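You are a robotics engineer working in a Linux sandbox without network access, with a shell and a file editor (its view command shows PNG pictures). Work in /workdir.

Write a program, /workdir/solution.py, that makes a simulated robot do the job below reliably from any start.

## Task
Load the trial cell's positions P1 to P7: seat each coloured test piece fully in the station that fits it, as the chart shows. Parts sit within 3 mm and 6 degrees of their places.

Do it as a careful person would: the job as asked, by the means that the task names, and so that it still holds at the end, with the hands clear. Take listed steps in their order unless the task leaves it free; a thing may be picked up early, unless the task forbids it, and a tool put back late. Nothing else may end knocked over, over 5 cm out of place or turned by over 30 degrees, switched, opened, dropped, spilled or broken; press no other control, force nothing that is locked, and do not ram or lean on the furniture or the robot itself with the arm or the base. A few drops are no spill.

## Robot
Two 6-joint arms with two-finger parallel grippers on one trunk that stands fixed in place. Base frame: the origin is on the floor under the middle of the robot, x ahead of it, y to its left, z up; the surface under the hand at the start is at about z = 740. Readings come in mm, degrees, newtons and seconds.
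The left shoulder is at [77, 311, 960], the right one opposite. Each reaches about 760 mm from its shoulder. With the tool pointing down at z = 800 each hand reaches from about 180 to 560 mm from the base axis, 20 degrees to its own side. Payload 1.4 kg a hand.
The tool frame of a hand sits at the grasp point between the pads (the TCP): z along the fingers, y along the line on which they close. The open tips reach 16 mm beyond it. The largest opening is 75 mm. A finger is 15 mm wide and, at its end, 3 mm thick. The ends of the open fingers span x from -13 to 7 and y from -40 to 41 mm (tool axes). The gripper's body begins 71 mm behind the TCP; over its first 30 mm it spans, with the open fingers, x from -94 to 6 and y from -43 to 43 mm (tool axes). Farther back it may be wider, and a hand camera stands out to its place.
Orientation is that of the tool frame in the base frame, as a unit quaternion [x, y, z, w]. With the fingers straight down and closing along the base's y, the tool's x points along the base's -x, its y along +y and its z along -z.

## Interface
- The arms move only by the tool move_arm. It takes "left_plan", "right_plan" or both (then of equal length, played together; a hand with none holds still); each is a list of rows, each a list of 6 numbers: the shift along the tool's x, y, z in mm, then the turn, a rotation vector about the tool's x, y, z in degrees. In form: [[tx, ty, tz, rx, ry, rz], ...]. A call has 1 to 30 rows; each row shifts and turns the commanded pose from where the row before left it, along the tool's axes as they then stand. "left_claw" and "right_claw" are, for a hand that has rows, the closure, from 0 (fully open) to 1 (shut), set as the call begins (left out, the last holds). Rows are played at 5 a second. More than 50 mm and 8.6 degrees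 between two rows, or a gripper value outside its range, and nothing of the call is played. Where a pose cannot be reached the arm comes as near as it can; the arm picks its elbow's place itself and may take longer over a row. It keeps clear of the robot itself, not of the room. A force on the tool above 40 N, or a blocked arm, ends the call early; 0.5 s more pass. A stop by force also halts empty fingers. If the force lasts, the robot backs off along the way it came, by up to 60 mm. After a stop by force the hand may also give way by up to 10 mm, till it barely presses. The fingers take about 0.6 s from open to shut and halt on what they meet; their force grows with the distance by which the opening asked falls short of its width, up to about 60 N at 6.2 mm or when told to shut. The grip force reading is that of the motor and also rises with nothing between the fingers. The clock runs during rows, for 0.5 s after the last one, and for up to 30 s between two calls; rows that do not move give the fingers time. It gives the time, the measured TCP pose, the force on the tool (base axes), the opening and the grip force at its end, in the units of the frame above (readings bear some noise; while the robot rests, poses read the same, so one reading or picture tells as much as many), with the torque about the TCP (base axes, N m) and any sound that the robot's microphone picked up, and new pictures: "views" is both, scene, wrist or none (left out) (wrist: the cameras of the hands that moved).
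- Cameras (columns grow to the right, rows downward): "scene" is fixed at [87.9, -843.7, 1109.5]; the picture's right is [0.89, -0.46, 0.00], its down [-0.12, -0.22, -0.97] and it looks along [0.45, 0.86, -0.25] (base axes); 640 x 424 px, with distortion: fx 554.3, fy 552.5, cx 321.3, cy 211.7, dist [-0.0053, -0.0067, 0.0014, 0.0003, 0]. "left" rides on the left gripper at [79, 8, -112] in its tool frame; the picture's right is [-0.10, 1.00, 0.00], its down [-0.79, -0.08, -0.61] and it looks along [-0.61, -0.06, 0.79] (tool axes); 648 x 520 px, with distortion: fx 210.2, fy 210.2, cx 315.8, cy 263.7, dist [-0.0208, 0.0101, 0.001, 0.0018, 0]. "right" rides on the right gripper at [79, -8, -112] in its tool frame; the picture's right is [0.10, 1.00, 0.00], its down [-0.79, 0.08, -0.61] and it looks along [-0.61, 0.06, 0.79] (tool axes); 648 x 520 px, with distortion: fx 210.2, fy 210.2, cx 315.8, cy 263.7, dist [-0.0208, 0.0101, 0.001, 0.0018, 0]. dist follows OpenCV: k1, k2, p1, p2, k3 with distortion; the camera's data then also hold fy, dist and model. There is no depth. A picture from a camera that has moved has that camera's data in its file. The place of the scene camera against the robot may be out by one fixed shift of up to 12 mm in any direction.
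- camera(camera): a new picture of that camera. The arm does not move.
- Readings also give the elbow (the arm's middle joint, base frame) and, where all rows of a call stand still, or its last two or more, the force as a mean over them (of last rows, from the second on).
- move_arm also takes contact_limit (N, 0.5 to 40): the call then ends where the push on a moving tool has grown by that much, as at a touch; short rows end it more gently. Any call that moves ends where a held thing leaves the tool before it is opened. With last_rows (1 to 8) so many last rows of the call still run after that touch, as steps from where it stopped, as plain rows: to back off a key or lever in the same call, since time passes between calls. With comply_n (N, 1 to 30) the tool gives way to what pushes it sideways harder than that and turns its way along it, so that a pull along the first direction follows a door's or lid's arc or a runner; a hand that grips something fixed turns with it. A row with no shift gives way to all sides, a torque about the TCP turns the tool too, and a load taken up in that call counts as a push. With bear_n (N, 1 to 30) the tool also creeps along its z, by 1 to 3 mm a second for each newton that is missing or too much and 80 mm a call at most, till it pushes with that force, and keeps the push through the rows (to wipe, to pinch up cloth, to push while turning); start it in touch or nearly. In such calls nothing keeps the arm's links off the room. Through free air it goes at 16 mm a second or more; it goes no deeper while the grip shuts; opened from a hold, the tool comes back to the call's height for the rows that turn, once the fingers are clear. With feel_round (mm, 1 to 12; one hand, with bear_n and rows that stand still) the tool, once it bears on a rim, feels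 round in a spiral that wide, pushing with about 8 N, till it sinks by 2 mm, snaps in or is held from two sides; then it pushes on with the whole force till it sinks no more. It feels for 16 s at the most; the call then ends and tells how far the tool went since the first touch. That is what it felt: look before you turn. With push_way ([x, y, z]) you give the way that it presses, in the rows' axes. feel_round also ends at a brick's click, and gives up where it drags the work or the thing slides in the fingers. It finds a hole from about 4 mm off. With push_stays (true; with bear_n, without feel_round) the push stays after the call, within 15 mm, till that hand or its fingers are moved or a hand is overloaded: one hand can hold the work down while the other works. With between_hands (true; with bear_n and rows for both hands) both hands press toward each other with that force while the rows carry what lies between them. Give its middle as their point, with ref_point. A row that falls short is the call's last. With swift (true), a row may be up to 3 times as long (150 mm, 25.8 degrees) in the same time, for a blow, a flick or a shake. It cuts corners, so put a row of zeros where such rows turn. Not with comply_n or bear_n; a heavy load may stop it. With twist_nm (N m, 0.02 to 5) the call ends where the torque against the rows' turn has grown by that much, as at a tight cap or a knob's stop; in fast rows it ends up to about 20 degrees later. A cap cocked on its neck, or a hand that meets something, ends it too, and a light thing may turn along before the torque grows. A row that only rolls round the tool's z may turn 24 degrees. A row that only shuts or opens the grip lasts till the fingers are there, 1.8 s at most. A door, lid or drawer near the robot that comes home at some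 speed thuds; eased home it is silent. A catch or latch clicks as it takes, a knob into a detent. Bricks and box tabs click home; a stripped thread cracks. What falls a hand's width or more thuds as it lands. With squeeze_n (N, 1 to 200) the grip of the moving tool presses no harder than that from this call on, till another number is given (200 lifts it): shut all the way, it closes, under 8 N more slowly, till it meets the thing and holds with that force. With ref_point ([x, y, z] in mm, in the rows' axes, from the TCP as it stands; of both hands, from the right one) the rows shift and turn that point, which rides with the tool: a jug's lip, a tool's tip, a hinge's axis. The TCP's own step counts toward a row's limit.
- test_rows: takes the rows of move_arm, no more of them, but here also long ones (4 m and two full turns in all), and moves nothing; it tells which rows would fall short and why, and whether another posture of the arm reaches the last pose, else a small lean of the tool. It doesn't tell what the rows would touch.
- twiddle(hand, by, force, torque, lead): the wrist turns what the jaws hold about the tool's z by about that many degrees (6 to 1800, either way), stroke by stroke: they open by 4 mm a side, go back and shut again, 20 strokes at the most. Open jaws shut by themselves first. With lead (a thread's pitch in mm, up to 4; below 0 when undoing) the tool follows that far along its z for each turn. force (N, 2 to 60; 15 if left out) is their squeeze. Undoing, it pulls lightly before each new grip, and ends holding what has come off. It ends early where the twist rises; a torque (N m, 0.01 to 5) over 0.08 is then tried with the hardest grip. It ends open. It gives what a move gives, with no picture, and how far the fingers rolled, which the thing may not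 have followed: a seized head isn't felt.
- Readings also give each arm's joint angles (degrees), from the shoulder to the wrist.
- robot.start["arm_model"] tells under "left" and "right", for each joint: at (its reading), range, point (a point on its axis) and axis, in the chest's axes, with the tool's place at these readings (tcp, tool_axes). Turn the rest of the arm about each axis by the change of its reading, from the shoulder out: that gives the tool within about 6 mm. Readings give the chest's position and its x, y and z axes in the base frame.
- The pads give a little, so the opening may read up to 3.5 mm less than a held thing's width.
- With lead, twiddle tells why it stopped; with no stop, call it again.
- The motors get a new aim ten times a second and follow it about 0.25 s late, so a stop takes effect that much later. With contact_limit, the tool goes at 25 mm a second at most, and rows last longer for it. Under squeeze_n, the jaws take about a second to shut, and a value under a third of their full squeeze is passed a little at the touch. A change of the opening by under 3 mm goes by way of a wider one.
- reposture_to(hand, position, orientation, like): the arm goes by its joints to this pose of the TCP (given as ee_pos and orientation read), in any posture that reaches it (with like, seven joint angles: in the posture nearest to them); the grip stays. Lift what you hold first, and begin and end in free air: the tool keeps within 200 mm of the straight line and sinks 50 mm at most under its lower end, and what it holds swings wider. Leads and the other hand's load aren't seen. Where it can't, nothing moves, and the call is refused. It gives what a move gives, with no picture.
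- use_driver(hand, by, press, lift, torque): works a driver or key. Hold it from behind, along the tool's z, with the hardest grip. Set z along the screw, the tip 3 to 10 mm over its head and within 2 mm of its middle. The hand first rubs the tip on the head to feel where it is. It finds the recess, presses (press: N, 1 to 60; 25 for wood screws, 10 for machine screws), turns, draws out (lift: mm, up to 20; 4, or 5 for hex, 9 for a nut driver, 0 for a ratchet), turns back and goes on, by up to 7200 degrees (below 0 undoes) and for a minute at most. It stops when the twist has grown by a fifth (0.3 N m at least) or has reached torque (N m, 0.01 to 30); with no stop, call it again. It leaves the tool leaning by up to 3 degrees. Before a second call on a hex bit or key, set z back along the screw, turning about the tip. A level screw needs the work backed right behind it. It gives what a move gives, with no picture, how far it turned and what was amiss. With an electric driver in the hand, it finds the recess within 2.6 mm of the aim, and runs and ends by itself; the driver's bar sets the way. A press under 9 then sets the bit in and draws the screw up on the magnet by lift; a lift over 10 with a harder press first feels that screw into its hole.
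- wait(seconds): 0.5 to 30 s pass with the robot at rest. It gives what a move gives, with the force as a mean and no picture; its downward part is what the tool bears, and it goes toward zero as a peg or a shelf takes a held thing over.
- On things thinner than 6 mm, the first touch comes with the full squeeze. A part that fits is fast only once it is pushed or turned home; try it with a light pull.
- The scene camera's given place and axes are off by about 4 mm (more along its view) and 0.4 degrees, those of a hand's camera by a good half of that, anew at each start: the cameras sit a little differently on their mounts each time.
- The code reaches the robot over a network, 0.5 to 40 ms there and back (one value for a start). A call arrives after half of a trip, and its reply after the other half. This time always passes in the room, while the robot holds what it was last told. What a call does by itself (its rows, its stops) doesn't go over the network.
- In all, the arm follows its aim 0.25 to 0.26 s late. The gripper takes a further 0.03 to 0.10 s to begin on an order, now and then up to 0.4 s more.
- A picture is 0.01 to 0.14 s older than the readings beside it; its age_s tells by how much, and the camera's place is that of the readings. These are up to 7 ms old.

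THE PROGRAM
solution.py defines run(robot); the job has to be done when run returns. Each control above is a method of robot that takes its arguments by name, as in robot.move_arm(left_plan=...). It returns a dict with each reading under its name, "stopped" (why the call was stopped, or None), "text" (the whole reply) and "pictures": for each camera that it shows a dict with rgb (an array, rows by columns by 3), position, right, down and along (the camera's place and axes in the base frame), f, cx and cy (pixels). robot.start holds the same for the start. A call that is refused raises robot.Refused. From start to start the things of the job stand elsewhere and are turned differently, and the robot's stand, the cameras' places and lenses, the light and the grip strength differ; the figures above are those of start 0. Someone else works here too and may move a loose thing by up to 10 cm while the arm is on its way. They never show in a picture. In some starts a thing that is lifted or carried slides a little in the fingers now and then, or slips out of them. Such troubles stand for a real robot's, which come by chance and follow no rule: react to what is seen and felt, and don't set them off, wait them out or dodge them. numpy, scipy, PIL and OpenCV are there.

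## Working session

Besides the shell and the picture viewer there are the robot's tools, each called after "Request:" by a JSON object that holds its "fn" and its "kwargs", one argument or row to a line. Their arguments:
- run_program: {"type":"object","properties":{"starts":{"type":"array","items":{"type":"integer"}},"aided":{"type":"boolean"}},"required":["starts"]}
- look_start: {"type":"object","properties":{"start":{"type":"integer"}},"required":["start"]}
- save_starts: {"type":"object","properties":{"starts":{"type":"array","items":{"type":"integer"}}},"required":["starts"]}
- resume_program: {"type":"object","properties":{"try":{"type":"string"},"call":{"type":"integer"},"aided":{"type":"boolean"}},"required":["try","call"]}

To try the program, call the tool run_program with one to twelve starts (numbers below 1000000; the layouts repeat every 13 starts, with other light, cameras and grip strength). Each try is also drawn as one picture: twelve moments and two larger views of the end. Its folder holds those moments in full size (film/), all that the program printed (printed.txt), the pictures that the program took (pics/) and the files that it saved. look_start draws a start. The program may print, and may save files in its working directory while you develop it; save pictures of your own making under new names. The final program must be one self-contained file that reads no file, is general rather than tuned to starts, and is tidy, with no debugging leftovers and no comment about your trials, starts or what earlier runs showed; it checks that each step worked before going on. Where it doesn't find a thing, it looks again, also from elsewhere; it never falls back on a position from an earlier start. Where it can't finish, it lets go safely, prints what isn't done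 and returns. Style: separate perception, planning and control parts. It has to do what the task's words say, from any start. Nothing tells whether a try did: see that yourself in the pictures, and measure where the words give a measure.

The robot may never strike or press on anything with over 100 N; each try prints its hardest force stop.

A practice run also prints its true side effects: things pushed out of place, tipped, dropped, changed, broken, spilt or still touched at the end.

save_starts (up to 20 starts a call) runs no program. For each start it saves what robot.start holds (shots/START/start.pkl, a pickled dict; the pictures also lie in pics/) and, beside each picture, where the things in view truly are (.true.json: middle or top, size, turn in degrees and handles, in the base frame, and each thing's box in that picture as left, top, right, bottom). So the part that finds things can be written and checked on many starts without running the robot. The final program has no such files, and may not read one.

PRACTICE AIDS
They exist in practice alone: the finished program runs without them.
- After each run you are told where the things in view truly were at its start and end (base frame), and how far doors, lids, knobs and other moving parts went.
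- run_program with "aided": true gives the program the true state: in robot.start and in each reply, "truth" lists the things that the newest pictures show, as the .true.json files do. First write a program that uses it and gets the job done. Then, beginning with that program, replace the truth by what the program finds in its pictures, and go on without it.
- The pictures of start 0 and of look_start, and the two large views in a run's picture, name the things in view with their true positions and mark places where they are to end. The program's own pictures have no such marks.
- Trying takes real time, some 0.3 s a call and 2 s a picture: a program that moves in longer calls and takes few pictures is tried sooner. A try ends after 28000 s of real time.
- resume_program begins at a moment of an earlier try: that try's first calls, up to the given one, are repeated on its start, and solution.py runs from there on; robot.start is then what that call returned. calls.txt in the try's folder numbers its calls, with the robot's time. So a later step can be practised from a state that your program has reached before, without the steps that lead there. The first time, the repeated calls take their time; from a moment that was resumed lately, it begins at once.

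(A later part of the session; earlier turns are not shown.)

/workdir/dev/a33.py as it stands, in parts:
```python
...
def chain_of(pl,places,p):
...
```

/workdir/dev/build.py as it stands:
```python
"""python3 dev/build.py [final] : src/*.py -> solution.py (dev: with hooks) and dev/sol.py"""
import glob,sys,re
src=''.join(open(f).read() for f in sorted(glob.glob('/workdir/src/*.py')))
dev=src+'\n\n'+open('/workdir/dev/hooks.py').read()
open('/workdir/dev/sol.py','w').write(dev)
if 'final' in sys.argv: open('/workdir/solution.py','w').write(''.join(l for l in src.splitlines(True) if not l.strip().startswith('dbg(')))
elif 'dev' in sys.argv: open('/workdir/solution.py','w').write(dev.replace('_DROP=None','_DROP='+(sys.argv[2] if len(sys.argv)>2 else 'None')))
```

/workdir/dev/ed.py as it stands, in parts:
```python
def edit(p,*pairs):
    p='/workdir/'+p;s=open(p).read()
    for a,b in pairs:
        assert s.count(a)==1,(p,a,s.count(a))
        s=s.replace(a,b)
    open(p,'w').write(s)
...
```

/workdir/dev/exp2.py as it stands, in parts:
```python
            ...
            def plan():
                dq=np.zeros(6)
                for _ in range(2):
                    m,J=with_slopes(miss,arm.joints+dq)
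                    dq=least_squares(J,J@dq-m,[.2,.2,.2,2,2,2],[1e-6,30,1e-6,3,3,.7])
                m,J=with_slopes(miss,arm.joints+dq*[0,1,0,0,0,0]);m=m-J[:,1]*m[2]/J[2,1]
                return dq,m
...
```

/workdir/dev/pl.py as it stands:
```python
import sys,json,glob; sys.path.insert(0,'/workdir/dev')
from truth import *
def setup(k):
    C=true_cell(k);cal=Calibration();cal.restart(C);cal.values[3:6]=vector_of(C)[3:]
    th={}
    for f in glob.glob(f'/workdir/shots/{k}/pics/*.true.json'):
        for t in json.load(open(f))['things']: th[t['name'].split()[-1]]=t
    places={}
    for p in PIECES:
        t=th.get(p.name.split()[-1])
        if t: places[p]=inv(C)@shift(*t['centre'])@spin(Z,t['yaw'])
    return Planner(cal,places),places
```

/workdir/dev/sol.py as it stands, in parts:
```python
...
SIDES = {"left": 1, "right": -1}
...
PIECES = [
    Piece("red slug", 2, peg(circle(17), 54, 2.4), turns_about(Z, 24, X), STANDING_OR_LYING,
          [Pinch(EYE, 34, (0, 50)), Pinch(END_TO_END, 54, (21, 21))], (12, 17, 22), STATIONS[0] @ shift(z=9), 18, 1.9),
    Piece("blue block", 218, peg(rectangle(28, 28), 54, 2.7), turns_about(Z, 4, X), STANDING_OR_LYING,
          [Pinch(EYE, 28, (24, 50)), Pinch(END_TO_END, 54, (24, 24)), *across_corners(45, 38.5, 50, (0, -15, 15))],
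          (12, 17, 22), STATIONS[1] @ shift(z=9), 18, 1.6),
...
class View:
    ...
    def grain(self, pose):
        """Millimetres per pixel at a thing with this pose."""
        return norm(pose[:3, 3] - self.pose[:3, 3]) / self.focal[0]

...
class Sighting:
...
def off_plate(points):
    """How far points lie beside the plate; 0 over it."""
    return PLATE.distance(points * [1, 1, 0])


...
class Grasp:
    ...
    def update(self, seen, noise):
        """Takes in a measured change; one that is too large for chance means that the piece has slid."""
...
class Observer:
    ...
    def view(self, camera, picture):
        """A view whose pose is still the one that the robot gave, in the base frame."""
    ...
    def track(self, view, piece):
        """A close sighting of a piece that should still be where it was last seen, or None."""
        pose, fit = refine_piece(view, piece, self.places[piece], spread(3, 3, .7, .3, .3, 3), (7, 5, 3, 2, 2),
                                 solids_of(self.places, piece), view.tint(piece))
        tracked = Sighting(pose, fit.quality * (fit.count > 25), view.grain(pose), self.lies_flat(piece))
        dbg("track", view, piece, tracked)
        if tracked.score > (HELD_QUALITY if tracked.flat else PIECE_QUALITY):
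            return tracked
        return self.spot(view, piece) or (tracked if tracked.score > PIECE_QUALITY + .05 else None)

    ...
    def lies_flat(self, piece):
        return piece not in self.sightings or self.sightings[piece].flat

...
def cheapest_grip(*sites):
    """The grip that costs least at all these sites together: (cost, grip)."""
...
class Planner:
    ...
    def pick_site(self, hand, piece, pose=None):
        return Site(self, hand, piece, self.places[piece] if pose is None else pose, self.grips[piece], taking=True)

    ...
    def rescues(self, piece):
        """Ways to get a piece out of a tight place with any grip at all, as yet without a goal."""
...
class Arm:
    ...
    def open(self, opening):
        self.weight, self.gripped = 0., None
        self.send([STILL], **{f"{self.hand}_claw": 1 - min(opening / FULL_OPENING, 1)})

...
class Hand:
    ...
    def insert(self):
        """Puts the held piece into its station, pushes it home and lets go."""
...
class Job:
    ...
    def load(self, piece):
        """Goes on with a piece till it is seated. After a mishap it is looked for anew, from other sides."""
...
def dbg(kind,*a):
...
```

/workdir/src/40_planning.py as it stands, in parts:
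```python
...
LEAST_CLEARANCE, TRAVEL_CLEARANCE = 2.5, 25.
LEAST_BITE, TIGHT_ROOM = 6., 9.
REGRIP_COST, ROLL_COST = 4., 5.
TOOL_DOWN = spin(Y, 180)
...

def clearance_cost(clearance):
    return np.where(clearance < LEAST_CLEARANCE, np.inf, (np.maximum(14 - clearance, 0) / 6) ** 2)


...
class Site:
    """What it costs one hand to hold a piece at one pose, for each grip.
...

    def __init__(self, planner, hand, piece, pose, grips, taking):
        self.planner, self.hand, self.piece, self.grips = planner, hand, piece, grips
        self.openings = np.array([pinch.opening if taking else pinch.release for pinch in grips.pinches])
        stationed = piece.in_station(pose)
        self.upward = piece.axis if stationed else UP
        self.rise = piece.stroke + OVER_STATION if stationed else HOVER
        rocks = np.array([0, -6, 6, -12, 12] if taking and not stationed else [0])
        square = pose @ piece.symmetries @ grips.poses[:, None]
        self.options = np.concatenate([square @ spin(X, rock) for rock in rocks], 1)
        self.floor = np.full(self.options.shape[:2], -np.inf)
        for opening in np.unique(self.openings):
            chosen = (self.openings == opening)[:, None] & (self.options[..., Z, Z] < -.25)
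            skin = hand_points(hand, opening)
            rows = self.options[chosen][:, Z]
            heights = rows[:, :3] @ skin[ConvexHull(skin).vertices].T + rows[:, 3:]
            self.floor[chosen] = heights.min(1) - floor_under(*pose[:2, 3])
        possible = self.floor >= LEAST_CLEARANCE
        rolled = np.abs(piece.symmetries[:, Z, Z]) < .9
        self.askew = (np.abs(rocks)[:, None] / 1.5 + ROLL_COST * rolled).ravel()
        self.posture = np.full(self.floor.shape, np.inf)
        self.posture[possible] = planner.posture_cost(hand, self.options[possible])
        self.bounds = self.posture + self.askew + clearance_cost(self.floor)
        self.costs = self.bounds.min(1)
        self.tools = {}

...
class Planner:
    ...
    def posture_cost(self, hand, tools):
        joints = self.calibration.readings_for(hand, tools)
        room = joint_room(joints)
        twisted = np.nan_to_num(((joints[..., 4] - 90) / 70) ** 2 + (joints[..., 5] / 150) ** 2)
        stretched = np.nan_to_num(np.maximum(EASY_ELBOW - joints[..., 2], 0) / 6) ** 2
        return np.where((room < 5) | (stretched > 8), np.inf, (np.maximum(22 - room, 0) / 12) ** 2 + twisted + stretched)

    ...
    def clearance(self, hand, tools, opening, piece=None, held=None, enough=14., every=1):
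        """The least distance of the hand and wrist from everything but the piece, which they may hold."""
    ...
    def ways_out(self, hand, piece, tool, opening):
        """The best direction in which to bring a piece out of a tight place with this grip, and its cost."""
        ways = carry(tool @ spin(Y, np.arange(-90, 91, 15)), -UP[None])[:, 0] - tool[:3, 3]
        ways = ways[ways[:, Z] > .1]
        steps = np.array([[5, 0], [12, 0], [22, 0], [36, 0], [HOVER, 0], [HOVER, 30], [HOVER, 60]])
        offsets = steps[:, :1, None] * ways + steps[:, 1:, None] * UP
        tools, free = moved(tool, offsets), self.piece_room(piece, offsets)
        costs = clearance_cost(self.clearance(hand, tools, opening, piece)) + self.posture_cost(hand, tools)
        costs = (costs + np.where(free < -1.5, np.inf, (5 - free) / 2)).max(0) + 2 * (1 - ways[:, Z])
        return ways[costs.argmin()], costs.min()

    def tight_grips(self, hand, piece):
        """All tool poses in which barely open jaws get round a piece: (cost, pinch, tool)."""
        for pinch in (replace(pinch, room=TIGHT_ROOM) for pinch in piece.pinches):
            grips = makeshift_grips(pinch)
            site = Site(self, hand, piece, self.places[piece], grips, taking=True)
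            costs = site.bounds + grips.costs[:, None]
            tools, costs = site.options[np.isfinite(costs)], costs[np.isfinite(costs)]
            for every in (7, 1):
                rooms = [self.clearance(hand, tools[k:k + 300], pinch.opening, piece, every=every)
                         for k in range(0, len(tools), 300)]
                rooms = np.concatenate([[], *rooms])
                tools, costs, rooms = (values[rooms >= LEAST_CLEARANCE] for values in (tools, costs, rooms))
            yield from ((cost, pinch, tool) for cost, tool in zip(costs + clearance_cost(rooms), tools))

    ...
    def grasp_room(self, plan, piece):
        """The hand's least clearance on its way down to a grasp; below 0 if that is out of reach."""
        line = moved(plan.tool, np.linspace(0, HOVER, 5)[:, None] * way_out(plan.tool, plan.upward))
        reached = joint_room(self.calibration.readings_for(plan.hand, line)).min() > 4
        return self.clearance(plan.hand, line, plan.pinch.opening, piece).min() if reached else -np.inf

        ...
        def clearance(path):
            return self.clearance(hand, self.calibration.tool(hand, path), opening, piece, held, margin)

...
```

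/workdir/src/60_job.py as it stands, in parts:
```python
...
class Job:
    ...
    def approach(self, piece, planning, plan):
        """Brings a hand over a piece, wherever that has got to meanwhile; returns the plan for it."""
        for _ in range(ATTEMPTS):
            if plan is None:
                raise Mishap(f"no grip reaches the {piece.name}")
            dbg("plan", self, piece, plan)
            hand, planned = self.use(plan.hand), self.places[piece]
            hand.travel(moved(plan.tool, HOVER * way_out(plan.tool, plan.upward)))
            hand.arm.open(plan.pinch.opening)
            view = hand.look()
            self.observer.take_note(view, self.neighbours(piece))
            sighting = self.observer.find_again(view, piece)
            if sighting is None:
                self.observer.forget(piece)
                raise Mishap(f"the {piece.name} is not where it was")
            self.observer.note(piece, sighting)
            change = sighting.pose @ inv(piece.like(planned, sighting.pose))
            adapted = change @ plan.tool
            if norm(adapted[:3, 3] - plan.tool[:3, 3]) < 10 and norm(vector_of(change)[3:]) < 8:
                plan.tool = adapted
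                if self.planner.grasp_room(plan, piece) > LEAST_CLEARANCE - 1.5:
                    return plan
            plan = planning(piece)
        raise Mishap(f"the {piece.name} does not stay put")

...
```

View /workdir/v/g.png

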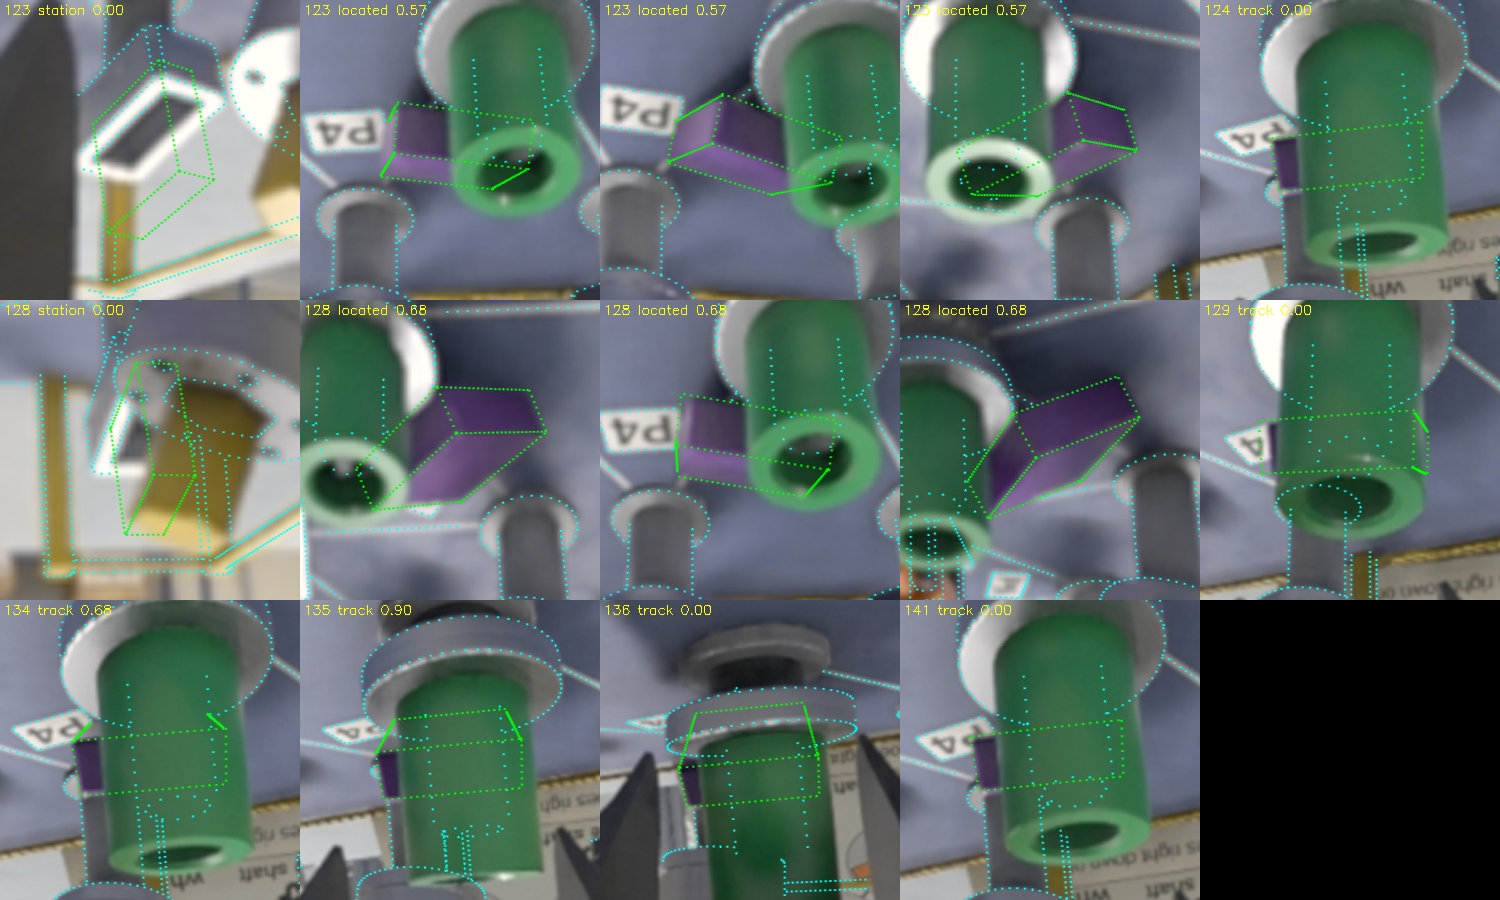

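```bash
cd /workdir && cat > /tmp/e6.py <<'EOF'
import sys; sys.path.insert(0,'/workdir/dev')
from ed import *
edit('src/35_observer.py',
('''        tracked = Sighting(pose, fit.quality * (fit.count > 25), view.grain(pose), self.lies_flat(piece))
        dbg("track", view, piece, tracked)
''','''        tracked = Sighting(pose, fit.quality * (fit.count > 25), view.grain(pose), self.lies_flat(piece))
        dbg("track", view, piece, tracked)
        if not tracked.flat and fit.count < 50:
            return self.sightings[piece]
'''),
('''        """A close sighting of a piece that should still be where it was last seen, or None."""''','''        """A close sighting of a piece that should still be where it was last seen, or None.

        One that lies hidden among the stations is taken to be as it was."""'''))
EOF
python3 /tmp/e6.py; python3 dev/build.py; cat > dev/a36.py <<'EOF'
"""NONE cases: what frees them"""
import sys,time,pickle; sys.path.insert(0,'/workdir/dev')
from pl import *
import sol
np.set_printoptions(precision=1,suppress=True,linewidth=200)
R=pickle.load(open('/workdir/dev/rests1.pkl','rb'));PL={}
def can(pl,p):
    return min(cheapest_grip(pl.pick_site(h,p))[0] for h in SIDES)<np.inf or next(pl.rescues(p),None) is not None
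for n in range(int(sys.argv[1]),int(sys.argv[2])):
    k,P=R[n];p=PIECES[k]
    lay=(n//10+n)%13
    if lay not in PL: PL[lay]=setup(lay);PL[lay]+=(dict(PL[lay][1]),)
    pl,places,first=PL[lay];places.clear();places.update({q:q.seat for q in PIECES[:k]});places[p]=P
    if off_plate(P[:3,3])>40 and P[0,3]<100 or can(pl,p): print(n,'ok');continue
    out=''
    for q in PIECES[:k]:
        if norm(q.seat[:2,3]-P[:2,3])<150:
            del places[q];out+=f' -{q.name.split()[1]}:{int(can(pl,p))}';places[q]=q.seat
    for lc in (1,-.5,-2):
        sol.LEAST_CLEARANCE=lc;out+=f' c{lc}:{int(can(pl,p))}'
    sol.LEAST_CLEARANCE=2.5
    print(n,'L',lay,p.name.split()[1],P[:3,3].round(),P[2,:3],out,flush=True)
EOF
export OPENBLAS_NUM_THREADS=1; (timeout 560 python3 dev/a36.py 0 200 > /tmp/o1 2>&1 &) ; timeout 560 python3 dev/a36.py 200 400 > /tmp/o2 2>&1; sleep 5; cat /tmp/o1 /tmp/o2 | grep -c ok;  cat /tmp/o1 /tmp/o2 | grep -v ok | sort -k4,4
```

```text
321
0 L 0 block [ 57. 132.  14.] [-0. -1. -0.]  -slug:1 c1:0 c-0.5:1 c-2:1
227 L 2 block [141.  76.  14.] [-0.  1.  0.]  c1:0 c-0.5:0 c-2:0
260 L 0 block [132.  40.  27.] [-0.  0.  1.]  c1:0 c-0.5:0 c-2:0
267 L 7 block [222. 200.  15.] [ 0.  0. -1.]  c1:0 c-0.5:0 c-2:0
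270 L 11 block [107.  33.  14.] [ 1. -0. -0.]  c1:1 c-0.5:1 c-2:1
290 L 7 block [106.  46.  14.] [ 1. -0. -0.]  c1:0 c-0.5:0 c-2:0
30 L 7 block [193.  62.   2.] [-1. -0.  0.]  c1:0 c-0.5:0 c-2:0
300 L 5 block [139. 205.  14.] [-0. -1. -0.]  -slug:0 c1:0 c-0.5:0 c-2:0
317 L 10 block [ 56. 193.  14.] [-1. -0.  0.]  -slug:1 c1:1 c-0.5:1 c-2:1
320 L 1 block [206.  95.  15.] [0. 0. 1.]  c1:0 c-0.5:0 c-2:0
347 L 4 block [123.  22.  14.] [-0.  1.  0.]  c1:0 c-0.5:0 c-2:0
357 L 2 block [133. 199.  14.] [ 1. -0.  0.]  -slug:0 c1:0 c-0.5:1 c-2:1
367 L 0 block [148.  23.  14.] [-1.  0. -0.]  c1:0 c-0.5:0 c-2:0
370 L 4 block [74. 56. 14.] [-1.  0. -0.]  -slug:0 c1:1 c-0.5:1 c-2:1
80 L 10 block [126.  47.  14.] [-0.  1.  0.]  c1:0 c-0.5:0 c-2:0
134 L 4 bush [ 49. 139.  17.] [ 0.9 -0.5  0. ]  -slug:1 -block:1 c1:1 c-0.5:1 c-2:1
174 L 9 bush [ 72. 155.  17.] [-1.  -0.3  0. ]  -slug:1 -block:1 c1:0 c-0.5:1 c-2:1
204 L 3 bush [ 42. 116.  17.] [ 0.5  0.9 -0. ]  -slug:1 -block:0 c1:1 c-0.5:1 c-2:1
374 L 8 bush [94. 66. 17.] [-0.8  0.6  0. ]  -slug:0 -block:0 c1:0 c-0.5:1 c-2:1
4 L 4 bush [ 51. 127.  17.] [-0.8  0.6  0. ]  -slug:1 -block:1 c1:1 c-0.5:1 c-2:1
94 L 12 bush [ 46. 117.  17.] [-0.9 -0.5  0. ]  -slug:1 -block:1 c1:0 c-0.5:1 c-2:1
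129 L 11 key [228. -53.  10.] [ 1.  0. -0.]  c1:0 c-0.5:0 c-2:0
139 L 9 key [ 124. -169.    8.] [0. 1. 0.]  c1:0 c-0.5:0 c-2:0
149 L 7 key [131. -41.   8.] [-0. -1.  0.]  -plug:0 -shaft:0 c1:0 c-0.5:0 c-2:0
152 L 11 key [29.  4.  8.] [ 0. -1.  0.]  -block:0 -bush:0 -plug:0 -shaft:1 c1:0 c-0.5:0 c-2:0
159 L 5 key [ 192. -181.   -4.] [-0. -1.  0.]  c1:0 c-0.5:0 c-2:0
162 L 9 key [224. -62.  -4.] [0. 1. 0.]  c1:0 c-0.5:0 c-2:0
169 L 3 key [  68. -147.    8.] [0. 1. 0.]  -plug:0 -shaft:0 c1:0 c-0.5:1 c-2:1
189 L 12 key [ 211. -119.   -4.] [-0. -1. -0.]  c1:0 c-0.5:0 c-2:0
2 L 2 key [134. -23.   8.] [-0.  1.  0.]  -block:0 -plug:0 -shaft:0 c1:0 c-0.5:0 c-2:0
202 L 1 key [  48. -116.    8.] [ 0. -1.  0.]  -plug:0 -shaft:0 c1:1 c-0.5:1 c-2:1
222 L 10 key [ 108. -180.    8.] [-0. -1.  0.]  c1:0 c-0.5:0 c-2:0
239 L 2 key [  -8. -118.    8.] [ 0.  1. -0.]  -plug:0 -shaft:0 c1:0 c-0.5:0 c-2:1
262 L 2 key [31.  1.  8.] [-0.  1. -0.]  -block:0 -bush:0 -plug:0 -shaft:0 c1:0 c-0.5:0 c-2:0
29 L 5 key [122. -50.   8.] [ 0. -1. -0.]  -plug:0 -shaft:0 c1:0 c-0.5:0 c-2:0
292 L 9 key [ 207. -102.   -4.] [ 0.  1. -0.]  c1:0 c-0.5:0 c-2:0
339 L 8 key [135. -70.  24.] [-0.  0. -1.]  -plug:0 -shaft:0 c1:1 c-0.5:1 c-2:1
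382 L 4 key [ 65. -42.   8.] [ 0. -1. -0.]  -bush:0 -plug:1 -shaft:1 c1:0 c-0.5:1 c-2:1
399 L 9 key [115. -34.  23.] [0.9 0.5 0. ]  -block:0 -bush:0 -plug:0 -shaft:0 c1:0 c-0.5:0 c-2:0
42 L 7 key [ 117. -194.    8.] [0. 1. 0.]  c1:0 c-0.5:1 c-2:1
59 L 12 key [  52. -151.    8.] [ 0. -1. -0.]  -shaft:0 c1:0 c-0.5:1 c-2:1
62 L 3 key [154. -38.   8.] [ 0. -1.  0.]  -plug:0 c1:0 c-0.5:0 c-2:0
82 L 12 key [  19. -115.    8.] [-0.  1.  0.]  -plug:0 -shaft:1 c1:0 c-0.5:0 c-2:1
186 L 9 link [ 132. -178.   12.] [ 0. -1. -0.]  -key:0 c1:0 c-0.5:0 c-2:0
246 L 10 link [ 82. -60.  12.] [-0.  1.  0.]  -bush:0 -plug:0 -shaft:1 -key:0 c1:1 c-0.5:1 c-2:1
26 L 2 link [ 95. -56.  12.] [ 0.  1. -0.]  -bush:0 -plug:0 -shaft:0 -key:0 c1:0 c-0.5:0 c-2:0
326 L 7 link [ 107. -152.   12.] [-0. -1.  0.]  -shaft:0 -key:0 c1:0 c-0.5:0 c-2:0
376 L 10 link [41. 10. 11.] [ 0. -0. -1.]  -block:0 -bush:1 -plug:1 -shaft:1 -key:0 c1:1 c-0.5:1 c-2:1
1 L 1 plug [69.  2. 15.] [ 0.6 -0.8  0. ]  -block:0 -bush:1 c1:0 c-0.5:0 c-2:0
11 L 12 plug [53. 57. 13.] [ 0. -1. -0.]  -slug:0 -block:0 -bush:1 c1:0 c-0.5:1 c-2:1
128 L 10 plug [194. 123.   1.] [-0.9  0.5  0. ]  -block:0 c1:0 c-0.5:0 c-2:0
148 L 6 plug [188. -49.   3.] [-1. -0.  0.]  c1:0 c-0.5:0 c-2:0
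151 L 10 plug [ 54. 146.  13.] [-0.  1.  0.]  -slug:1 -block:0 -bush:0 c1:0 c-0.5:1 c-2:1
191 L 2 plug [120. -68.  13.] [ 0.  1. -0.]  c1:0 c-0.5:0 c-2:0
201 L 0 plug [66. -0. 13.] [-0.9  0.5  0. ]  -block:0 -bush:1 c1:0 c-0.5:1 c-2:1
231 L 7 plug [ 96. -63.  13.] [0.9 0.5 0. ]  c1:0 c-0.5:0 c-2:0
241 L 5 plug [91. 49. 15.] [-0.5 -0.8  0. ]  -slug:0 -block:0 -bush:0 c1:0 c-0.5:0 c-2:0
261 L 1 plug [ 87. -30.  13.] [ 0.9  0.5 -0. ]  -block:0 -bush:0 c1:1 c-0.5:1 c-2:1
291 L 8 plug [39. 71. 13.] [ 0. -1.  0.]  -slug:0 -block:0 -bush:1 c1:0 c-0.5:1 c-2:1
308 L 0 plug [107.  54.  13.] [0. 1. 0.]  -block:0 -bush:0 c1:0 c-0.5:0 c-2:0
338 L 7 plug [48. 99. 13.] [ 0.9 -0.5  0. ]  -slug:0 -block:0 -bush:0 c1:0 c-0.5:0 c-2:1
351 L 9 plug [143. 107.  13.] [ 0.9 -0.5  0. ]  -block:0 c1:0 c-0.5:0 c-2:0
38 L 2 plug [160.  38.  13.] [-0.9 -0.5  0. ]  -block:0 c1:0 c-0.5:0 c-2:0
41 L 6 plug [230. -62.   1.] [0.9 0.5 0. ]  c1:0 c-0.5:0 c-2:0
58 L 11 plug [ 205. -160.    1.] [ 0.9 -0.5 -0. ]  c1:0 c-0.5:0 c-2:0
71 L 0 plug [79. 89. 15.] [-0.5  0.9 -0. ]  -slug:0 -block:0 -bush:0 c1:0 c-0.5:0 c-2:1
78 L 7 plug [45. 22. 13.] [ 0.9 -0.5  0. ]  -block:0 -bush:1 c1:1 c-0.5:1 c-2:1
88 L 5 plug [41. 83. 13.] [0.9 0.5 0. ]  -slug:1 -block:1 -bush:1 c1:1 c-0.5:1 c-2:1
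15 L 3 shaft [ 57. -44.  15.] [0.  0.7 0.7]  -bush:0 -plug:0 c1:0 c-0.5:0 c-2:1
215 L 2 shaft [ 61. -25.  15.] [-0.   0.7 -0.7]  -block:0 -bush:0 -plug:1 c1:1 c-0.5:1 c-2:1
225 L 0 shaft [ 55. -55.  15.] [-0.  -0.7 -0.7]  -bush:0 -plug:0 c1:0 c-0.5:1 c-2:1
285 L 1 shaft [65. 26. 15.] [ 0.   0.7 -0.7]  -block:0 -bush:0 -plug:0 c1:0 c-0.5:0 c-2:1
295 L 12 shaft [ 74. -51.  15.] [ 0.   0.7 -0.7]  -bush:0 -plug:0 c1:0 c-0.5:1 c-2:1
365 L 11 shaft [60.  5. 15.] [-0.  -0.7  0.7]  -block:0 -bush:0 -plug:0 c1:0 c-0.5:1 c-2:1
375 L 9 shaft [  17. -115.   15.] [ 0. -0.  1.]  -plug:0 c1:0 c-0.5:0 c-2:1
385 L 7 shaft [ 55. -93.  15.] [-0. -1.  0.]  -plug:0 c1:0 c-0.5:1 c-2:1
395 L 5 shaft [ -3. -56.  21.] [ 0.  -0.7 -0.7]  -bush:0 -plug:0 c1:1 c-0.5:1 c-2:1
55 L 8 shaft [ 8. 15. 15.] [0. 1. 0.]  -block:0 -bush:0 -plug:0 c1:0 c-0.5:0 c-2:1
353 L 11 slug [ 76. 159.  17.] [-1.   0.3 -0. ]  c1:1 c-0.5:1 c-2:1
```

```bash
cd /workdir && cat > /tmp/e7.py <<'EOF'
import sys; sys.path.insert(0,'/workdir/dev')
from ed import *
edit('src/40_planning.py',
('''LEAST_BITE, TIGHT_ROOM = 6., 9.
''','''GRAZE = -1.             # the least clearance in a tight place; the solids are drawn a little too large
LEAST_BITE, TIGHT_ROOM = 6., 9.
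'''),
('''def clearance_cost(clearance):
    return np.where(clearance < LEAST_CLEARANCE, np.inf, (np.maximum(14 - clearance, 0) / 6) ** 2)
''','''def clearance_cost(clearance, least=LEAST_CLEARANCE):
    cost = (np.maximum(14 - clearance, 0) / 6) ** 2 + 6 * np.maximum(LEAST_CLEARANCE - clearance, 0)
    return np.where(clearance < least, np.inf, cost)
'''),
('def __init__(self, planner, hand, piece, pose, grips, taking):','def __init__(self, planner, hand, piece, pose, grips, taking, over_floor=LEAST_CLEARANCE):'),
('possible = self.floor >= LEAST_CLEARANCE','possible = self.floor >= over_floor'),
('self.askew + clearance_cost(self.floor)','self.askew + clearance_cost(self.floor, over_floor)'),
('costs = clearance_cost(self.clearance(hand, tools, opening, piece)) + self.posture_cost(hand, tools)','costs = clearance_cost(self.clearance(hand, tools, opening, piece), GRAZE) + self.posture_cost(hand, tools)'),
('site = Site(self, hand, piece, self.places[piece], grips, taking=True)\n            costs = site.bounds','site = Site(self, hand, piece, self.places[piece], grips, taking=True, over_floor=.5)\n            costs = site.bounds'),
('values[rooms >= LEAST_CLEARANCE]','values[rooms >= GRAZE]'),
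('zip(costs + clearance_cost(rooms), tools)','zip(costs + clearance_cost(rooms, GRAZE), tools)'))
edit('src/60_job.py',
('''                plan.tool = adapted
                if self.planner.grasp_room(plan, piece) > LEAST_CLEARANCE - 1.5:
''','''                room, plan.tool = self.planner.grasp_room(plan, piece), adapted
                if self.planner.grasp_room(plan, piece) > min(room - 1, LEAST_CLEARANCE - .5):
'''))
EOF
python3 /tmp/e7.py; python3 dev/build.py; cat dev/slips.py | head -30; grep -h -B0 "held thing left" runs/0{14,15,16,17,18,19,20,21,22}_start*/log.txt | grep STOP | wc -l; ls -d runs/0{14,15,16,17,18,19,20,21,22}_start* | wc -l
```

```text
"""where slip-outs happened and where the piece ended: python3 dev/slips.py RUN.."""
import sys,glob; sys.path.insert(0,'/workdir/dev')
from truth import *
np.set_printoptions(precision=0,suppress=True,linewidth=200)
for a in sys.argv[1:]:
  for d in sorted(glob.glob(f'/workdir/runs/{a}_start*')):
    run=d.split('/')[-1];R=load(run);C=true_cell(start_of(run));piece=None;vals=None
    for i,r in enumerate(R):
        if r[1]=='gripped': piece=r[2];tg=r[0];hand=None
        if r[1]=='view': vals=r[-1]
        if r[1]=='held': last=r
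        if r[1]=='sent' and piece and r[7]>0 and r[8]<5:
            cal=Calibration();cal.values=vals;T=cal.tool(r[2],r[3])
            nxt=next((x for x in R[i:] if x[1] in('spot','track') and x[3]==piece and x[5]>.7),None)
            print(run,f't{r[0]:.0f} (+{r[0]-tg:.1f})',piece,r[2][0],'tool',T[:3,3],'->',None if nxt is None else (nxt[4][:3,3],'up%.1f'%nxt[4][2,2]));piece=None
0
31grep: runs/016_start*/log.txt: No such file or directory
grep: runs/017_start*/log.txt: No such file or directory
grep: runs/019_start*/log.txt: No such file or directory
```

```bash
cd /workdir && export OPENBLAS_NUM_THREADS=1; cat > dev/a37.py <<'EOF'
import sys; sys.path.insert(0,'/workdir/dev')
from a33 import *
for n in eval(sys.argv[1]):
    k,P=R[n];p=PIECES[k];lay=(n//10+n)%13
    if lay not in PL: PL[lay]=setup(lay);PL[lay]+=(dict(PL[lay][1]),)
    pl,places,first=PL[lay];places.clear();places.update(first);places.update({q:q.seat for q in PIECES[:k]});places[p]=P
    print(n,'L',lay,p.name.split()[1],P[:3,3].round(),P[2,:3],chain_of(pl,places,p),flush=True)
EOF
(timeout 560 python3 dev/a37.py "[0,270,317,357,370,134,174,204,374,4,94,169,202,339,382,42,59,7,8,10]" > /tmp/o1 2>&1 &) ; timeout 560 python3 dev/a37.py "[246,376,11,151,201,261,291,78,88,215,225,295,365,385,395,353,23,24,25,35]" > /tmp/o2 2>&1; sleep 20; cat /tmp/o1 /tmp/o2
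```

```text
0 L 0 block [ 57. 132.  14.] [-0. -1. -0.]  | l c43 w54+9 l31 4s ->ly | l c4 w28+24 l35 0s seated
270 L 11 block [107.  33.  14.] [ 1. -0. -0.]  | l c34 w28+9 l50 2s ->up | l c1 w28+24 l35 1s seated
317 L 10 block [ 56. 193.  14.] [-1. -0.  0.]  | l c35 w28+9 l30 6s ->ly | l c4 w28+24 l35 0s seated
357 L 2 block [133. 199.  14.] [ 1. -0.  0.]  NONE(2s)
370 L 4 block [74. 56. 14.] [-1.  0. -0.]  | r c38 w28+9 l41 3s ->up | r c0 w28+24 l10 0s seated
134 L 4 bush [ 49. 139.  17.] [ 0.9 -0.5  0. ]  | r c37 w44+9 l8 8s ->ly | r c5 w34+24 l35 0s seated
174 L 9 bush [ 72. 155.  17.] [-1.  -0.3  0. ]  | l c59 w34+9 l40 4s ->ly | l c5 w34+24 l35 0s seated
204 L 3 bush [ 42. 116.  17.] [ 0.5  0.9 -0. ]  | l c41 w34+9 l28 5s ->ly | l c5 w34+24 l35 0s seated
374 L 8 bush [94. 66. 17.] [-0.8  0.6  0. ]  | r c53 w34+9 l53 1s ->up | l c1 w34+24 l35 0s seated
4 L 4 bush [ 51. 127.  17.] [-0.8  0.6  0. ]  | r c40 w34+9 l40 4s ->ly | r c5 w34+24 l35 0s seated
94 L 12 bush [ 46. 117.  17.] [-0.9 -0.5  0. ]  | l c61 w34+9 l46 4s ->up | l c0 w34+24 l15 0s seated
169 L 3 key [  68. -147.    8.] [0. 1. 0.]  | r c67 w44+9 l50 3s ->ly | r c10 w44+24 l20 0s seated
202 L 1 key [  48. -116.    8.] [ 0. -1.  0.]  | r c47 w48+9 l40 2s ->ly | r c8 w44+24 l35 0s seated
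339 L 8 key [135. -70.  24.] [-0.  0. -1.]  NONE(5s)
382 L 4 key [ 65. -42.   8.] [ 0. -1. -0.]  | r c49 w44+9 l50 1s ->up | r c1 w16+24 l0 0s seated
42 L 7 key [ 117. -194.    8.] [0. 1. 0.]  NONE(1s)
59 L 12 key [  52. -151.    8.] [ 0. -1. -0.]  | r c67 w48+9 l30 4s ->ly | l c8 w44+24 l35 0s seated
7 L 7 block [37. 66. 14.] [-0.  1. -0.]  | r c10 w54+13 l50 6s ->ly | r c4 w28+24 l35 0s seated
8 L 8 plug [ 39. -12.  13.] [-0.9 -0.5  0. ]  | r c38 w26+9 l37 3s ->ly h6 | r c13 w30+12 l35 0s seated
10 L 11 block [-29. 128.  14.] [-1.  0.  0.]  | l c6 w54+16 l10 7s ->ly | l c4 w28+24 l35 0s seated
246 L 10 link [ 82. -60.  12.] [-0.  1.  0.]  | r c50 w22+9 l40 5s ->ly | r c17 w64+11 l35 0s seated
376 L 10 link [41. 10. 11.] [ 0. -0. -1.]  | r c41 w24+9 l51 3s ->up | r c4 w24+24 l5 0s seated
11 L 12 plug [53. 57. 13.] [ 0. -1. -0.]  | l c63 w56+9 l23 3s ->ly | l c13 w30+12 l35 0s seated
151 L 10 plug [ 54. 146.  13.] [-0.  1.  0.]  | l c90 w26+9 l46 3s ->ly h6 | l c13 w30+12 l35 0s seated
201 L 0 plug [66. -0. 13.] [-0.9  0.5  0. ]  | r c57 w26+9 l46 2s ->up h6 | l c0 w26+24 l30 0s seated
261 L 1 plug [ 87. -30.  13.] [ 0.9  0.5 -0. ]  | r c50 w26+9 l56 2s ->up | r c1 w26+24 l35 0s seated
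291 L 8 plug [39. 71. 13.] [ 0. -1.  0.]  | r c71 w56+9 l51 4s ->ly | r c12 w30+12 l35 0s seated
78 L 7 plug [45. 22. 13.] [ 0.9 -0.5  0. ]  | r c54 w26+9 l36 3s ->ly h6 | r c12 w30+12 l35 0s seated
88 L 5 plug [41. 83. 13.] [0.9 0.5 0. ]  | l c38 w26+9 l41 3s ->up | l c0 w26+24 l20 0s seated
215 L 2 shaft [ 61. -25.  15.] [-0.   0.7 -0.7]  | r c39 w30+9 l50 2s ->ly | r c9 w30+24 l10 1s seated
225 L 0 shaft [ 55. -55.  15.] [-0.  -0.7 -0.7]  NONE(2s)
295 L 12 shaft [ 74. -51.  15.] [ 0.   0.7 -0.7]  NONE(0s)
365 L 11 shaft [60.  5. 15.] [-0.  -0.7  0.7]  NONE(0s)
385 L 7 shaft [ 55. -93.  15.] [-0. -1.  0.]  | r c53 w30+9 l32 6s ->ly | r c9 w30+24 l10 1s seated
395 L 5 shaft [ -3. -56.  21.] [ 0.  -0.7 -0.7]  | r c58 w30+9 l54 11s ->ly | l c10 w30+24 l30 2s seated
353 L 11 slug [ 76. 159.  17.] [-1.   0.3 -0. ]  | l c30 w34+9 l26 7s ->ly | l c5 w34+24 l35 0s seated
23 L 12 slug [  0. 107.  17.] [-1.  -0.2 -0. ]  | l c9 w54+13 l16 12s ->ly | l c5 w34+24 l35 0s seated
24 L 0 bush [-4.  2. 17.] [-0.9  0.5  0. ]  | r c10 w44+12 l37 10s ->ly | l c5 w34+24 l35 0s seated
25 L 1 shaft [  37. -116.   15.] [ 0.  -0.7 -0.7]  | r c32 w30+9 l40 4s ->ly | r c14 w30+24 l0 1s seated
35 L 12 shaft [-40. -39.  15.] [-0.   0.7 -0.7]  | l c22 w30+9 l40 8s ->ly | l c9 w30+24 l25 1s seated
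```

```bash
cd /workdir && python3 dev/build.py dev && cp -r src src_023
```

```text
(no output)
```

Request:
{"fn": "run_program", "kwargs": {
  "starts": [33,34,35,36,37,38,39,40],
  "aided": true
}}

```text
start 33: the program ran to its end; ended at 737 s after 422 calls; force stops 0; side effects: none; picture: runs/023_start33/film.png
truly, at the start (base frame, mm): round slug middle [486.0, 353.0, 767.0], turned -164.0 degrees; square block middle [511.0, -392.0, 767.0], turned -53.0 degrees; hollow bush middle [665.0, -399.0, 762.0], turned 66.0 degrees; hexagon plug middle [532.0, 205.0, 768.0], turned -66.0 degrees; short shaft middle [397.0, 275.0, 755.0], turned 128.0 degrees; flat key middle [651.0, 186.0, 764.0], turned -93.0 degrees; two-hole link middle [399.0, -211.0, 751.0], turned -152.0 degrees
truly, at the end (base frame, mm): round slug middle [512.0, 65.0, 787.0], turned 162.0 degrees; square block middle [608.0, 10.0, 837.0], turned 30.0 degrees; hollow bush middle [512.0, -45.0, 798.0], turned 110.0 degrees; hexagon plug middle [594.0, -100.0, 851.0], turned -90.0 degrees; short shaft middle [511.0, -155.0, 787.0], turned 110.0 degrees; flat key middle [608.0, -201.0, 823.0], turned 90.0 degrees; two-hole link middle [512.0, -265.0, 791.0], turned -130.0 degrees
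All seven pieces are seated.

start 34: the program ran to its end; ended at 1021 s after 606 calls; force stops 0; side effects: none; picture: runs/023_start34/film.png
truly, at the start (base frame, mm): round slug middle [547.0, 204.0, 767.0], turned -27.0 degrees; square block middle [704.0, -349.0, 767.0], turned -56.0 degrees; hollow bush middle [508.0, -494.0, 762.0], turned 100.0 degrees; hexagon plug middle [411.0, 187.0, 768.0], turned 19.0 degrees; short shaft middle [476.0, 348.0, 755.0], turned 157.0 degrees; flat key middle [579.0, 320.0, 764.0], turned -23.0 degrees; two-hole link middle [399.0, -282.0, 751.0], turned -138.0 degrees
truly, at the end (base frame, mm): round slug middle [562.0, 115.0, 787.0], turned -35.0 degrees; square block middle [658.0, 60.0, 837.0], turned -60.0 degrees; hollow bush middle [562.0, 5.0, 798.0], turned 157.0 degrees; hexagon plug middle [644.0, -50.0, 851.0], turned 32.0 degrees; short shaft middle [563.0, -106.0, 787.0], turned 110.0 degrees; flat key middle [658.0, -151.0, 823.0], turned -90.0 degrees; two-hole link middle [562.0, -216.0, 791.0], turned -130.0 degrees
the blue block does not go into its station
All seven pieces are seated.

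start 35: the program ran to its end; ended at 665 s after 419 calls; force stops 0; side effects: none; picture: runs/023_start35/film.png
truly, at the start (base frame, mm): round slug middle [459.0, 203.0, 767.0], turned -150.0 degrees; square block middle [547.0, -393.0, 767.0], turned 150.0 degrees; hollow bush middle [457.0, -376.0, 762.0], turned 74.0 degrees; hexagon plug middle [610.0, 205.0, 768.0], turned -119.0 degrees; short shaft middle [409.0, -13.0, 755.0], turned 93.0 degrees; flat key middle [450.0, 270.0, 764.0], turned 157.0 degrees; two-hole link middle [624.0, -506.0, 751.0], turned -179.0 degrees
truly, at the end (base frame, mm): round slug middle [512.0, 115.0, 787.0], turned -122.0 degrees; square block middle [608.0, 60.0, 837.0], turned -150.0 degrees; hollow bush middle [512.0, 5.0, 798.0], turned 127.0 degrees; hexagon plug middle [594.0, -50.0, 851.0], turned -90.0 degrees; short shaft middle [512.0, -106.0, 787.0], turned 110.0 degrees; flat key middle [608.0, -151.0, 823.0], turned 89.0 degrees; two-hole link middle [511.0, -215.0, 791.0], turned -130.0 degrees
the right arm was stopped: stopped in row 10 (right hand): the held thing left the tool; the commanded pose is now the measured one
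All seven pieces are seated.

start 36: the program ran to its end; ended at 632 s after 373 calls; force stops 0; side effects: none; picture: runs/023_start36/film.png
truly, at the start (base frame, mm): round slug middle [541.0, 295.0, 767.0], turned -56.0 degrees; square block middle [613.0, -246.0, 767.0], turned -100.0 degrees; hollow bush middle [517.0, -279.0, 762.0], turned 48.0 degrees; hexagon plug middle [538.0, 359.0, 768.0], turned -118.0 degrees; short shaft middle [588.0, 446.0, 755.0], turned -121.0 degrees; flat key middle [405.0, 362.0, 764.0], turned -93.0 degrees; two-hole link middle [458.0, -385.0, 751.0], turned 71.0 degrees
truly, at the end (base frame, mm): round slug middle [512.0, 165.0, 787.0], turned -27.0 degrees; square block middle [608.0, 110.0, 837.0], turned -150.0 degrees; hollow bush middle [513.0, 55.0, 798.0], turned 90.0 degrees; hexagon plug middle [594.0, 0.0, 851.0], turned -148.0 degrees; short shaft middle [512.0, -55.0, 787.0], turned 110.0 degrees; flat key middle [608.0, -101.0, 823.0], turned -90.0 degrees; two-hole link middle [512.0, -165.0, 791.0], turned 50.0 degrees
All seven pieces are seated.

start 37: the program ran to its end; ended at 623 s after 353 calls; force stops 0; side effects: none; picture: runs/023_start37/film.png
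truly, at the start (base frame, mm): round slug middle [483.0, 390.0, 767.0], turned 81.0 degrees; square block middle [541.0, -323.0, 767.0], turned 163.0 degrees; hollow bush middle [329.0, -305.0, 762.0], turned -84.0 degrees; hexagon plug middle [326.0, 297.0, 768.0], turned -62.0 degrees; short shaft middle [403.0, 300.0, 755.0], turned -12.0 degrees; flat key middle [348.0, 150.0, 764.0], turned -8.0 degrees; two-hole link middle [356.0, 73.0, 751.0], turned 97.0 degrees
truly, at the end (base frame, mm): round slug middle [512.0, 265.0, 787.0], turned 67.0 degrees; square block middle [609.0, 210.0, 837.0], turned -60.0 degrees; hollow bush middle [512.0, 155.0, 798.0], turned -40.0 degrees; hexagon plug middle [594.0, 100.0, 851.0], turned -90.0 degrees; short shaft middle [512.0, 45.0, 787.0], turned -70.0 degrees; flat key middle [608.0, -1.0, 823.0], turned 90.0 degrees; two-hole link middle [512.0, -65.0, 791.0], turned 51.0 degrees
All seven pieces are seated.

start 38: the program ran to its end; ended at 792 s after 437 calls; force stops 0; side effects: none; picture: runs/023_start38/film.png
truly, at the start (base frame, mm): round slug middle [505.0, 293.0, 767.0], turned 116.0 degrees; square block middle [566.0, -324.0, 767.0], turned 49.0 degrees; hollow bush middle [532.0, -417.0, 762.0], turned 34.0 degrees; hexagon plug middle [349.0, 140.0, 768.0], turned 175.0 degrees; short shaft middle [306.0, 379.0, 755.0], turned 69.0 degrees; flat key middle [412.0, 308.0, 764.0], turned 45.0 degrees; two-hole link middle [449.0, -213.0, 751.0], turned 86.0 degrees
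truly, at the end (base frame, mm): round slug middle [513.0, 214.0, 787.0], turned 90.0 degrees; square block middle [608.0, 160.0, 837.0], turned 30.0 degrees; hollow bush middle [512.0, 105.0, 798.0], turned 86.0 degrees; hexagon plug middle [594.0, 50.0, 851.0], turned 148.0 degrees; short shaft middle [511.0, -5.0, 787.0], turned -70.0 degrees; flat key middle [608.0, -51.0, 823.0], turned 90.0 degrees; two-hole link middle [512.0, -115.0, 791.0], turned 50.0 degrees
the purple key is not where it was
the left arm was stopped: stopped in row 9 (left hand): the held thing left the tool; the commanded pose is now the measured one
the left arm was stopped: stopped in row 10 (left hand): the held thing left the tool; the commanded pose is now the measured one
All seven pieces are seated.

start 39: the program ran to its end; ended at 650 s after 362 calls; force stops 0; side effects: none; picture: runs/023_start39/film.png
truly, at the start (base frame, mm): round slug middle [585.0, 316.0, 767.0], turned -40.0 degrees; square block middle [574.0, -347.0, 767.0], turned -90.0 degrees; hollow bush middle [561.0, -435.0, 762.0], turned 65.0 degrees; hexagon plug middle [382.0, 240.0, 768.0], turned -179.0 degrees; short shaft middle [471.0, 339.0, 755.0], turned 146.0 degrees; flat key middle [709.0, 290.0, 764.0], turned -170.0 degrees; two-hole link middle [435.0, -307.0, 751.0], turned -2.0 degrees
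truly, at the end (base frame, mm): round slug middle [561.0, 165.0, 787.0], turned -60.0 degrees; square block middle [658.0, 110.0, 837.0], turned -60.0 degrees; hollow bush middle [562.0, 55.0, 798.0], turned 108.0 degrees; hexagon plug middle [644.0, 0.0, 851.0], turned 148.0 degrees; short shaft middle [562.0, -55.0, 787.0], turned 110.0 degrees; flat key middle [658.0, -101.0, 823.0], turned 90.0 degrees; two-hole link middle [562.0, -165.0, 791.0], turned 50.0 degrees
All seven pieces are seated.

start 40: the program ran to its end; ended at 812 s after 485 calls; force stops 0; side effects: none; picture: runs/023_start40/film.png
truly, at the start (base frame, mm): round slug middle [557.0, 193.0, 767.0], turned 4.0 degrees; square block middle [725.0, -440.0, 767.0], turned 15.0 degrees; hollow bush middle [423.0, -309.0, 762.0], turned 12.0 degrees; hexagon plug middle [452.0, 394.0, 768.0], turned 165.0 degrees; short shaft middle [476.0, 228.0, 755.0], turned -179.0 degrees; flat key middle [777.0, 229.0, 764.0], turned -72.0 degrees; two-hole link middle [488.0, -116.0, 751.0], turned -76.0 degrees
truly, at the end (base frame, mm): round slug middle [612.0, 115.0, 787.0], turned 1.0 degrees; square block middle [708.0, 59.0, 837.0], turned 30.0 degrees; hollow bush middle [612.0, 5.0, 798.0], turned 41.0 degrees; hexagon plug middle [694.0, -50.0, 851.0], turned 148.0 degrees; short shaft middle [613.0, -106.0, 787.0], turned 110.0 degrees; flat key middle [708.0, -151.0, 823.0], turned -90.0 degrees; two-hole link middle [612.0, -215.0, 791.0], turned -130.0 degrees
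the right arm was stopped: stopped in row 9 (right hand): the held thing left the tool; the commanded pose is now the measured one
All seven pieces are seated.
```

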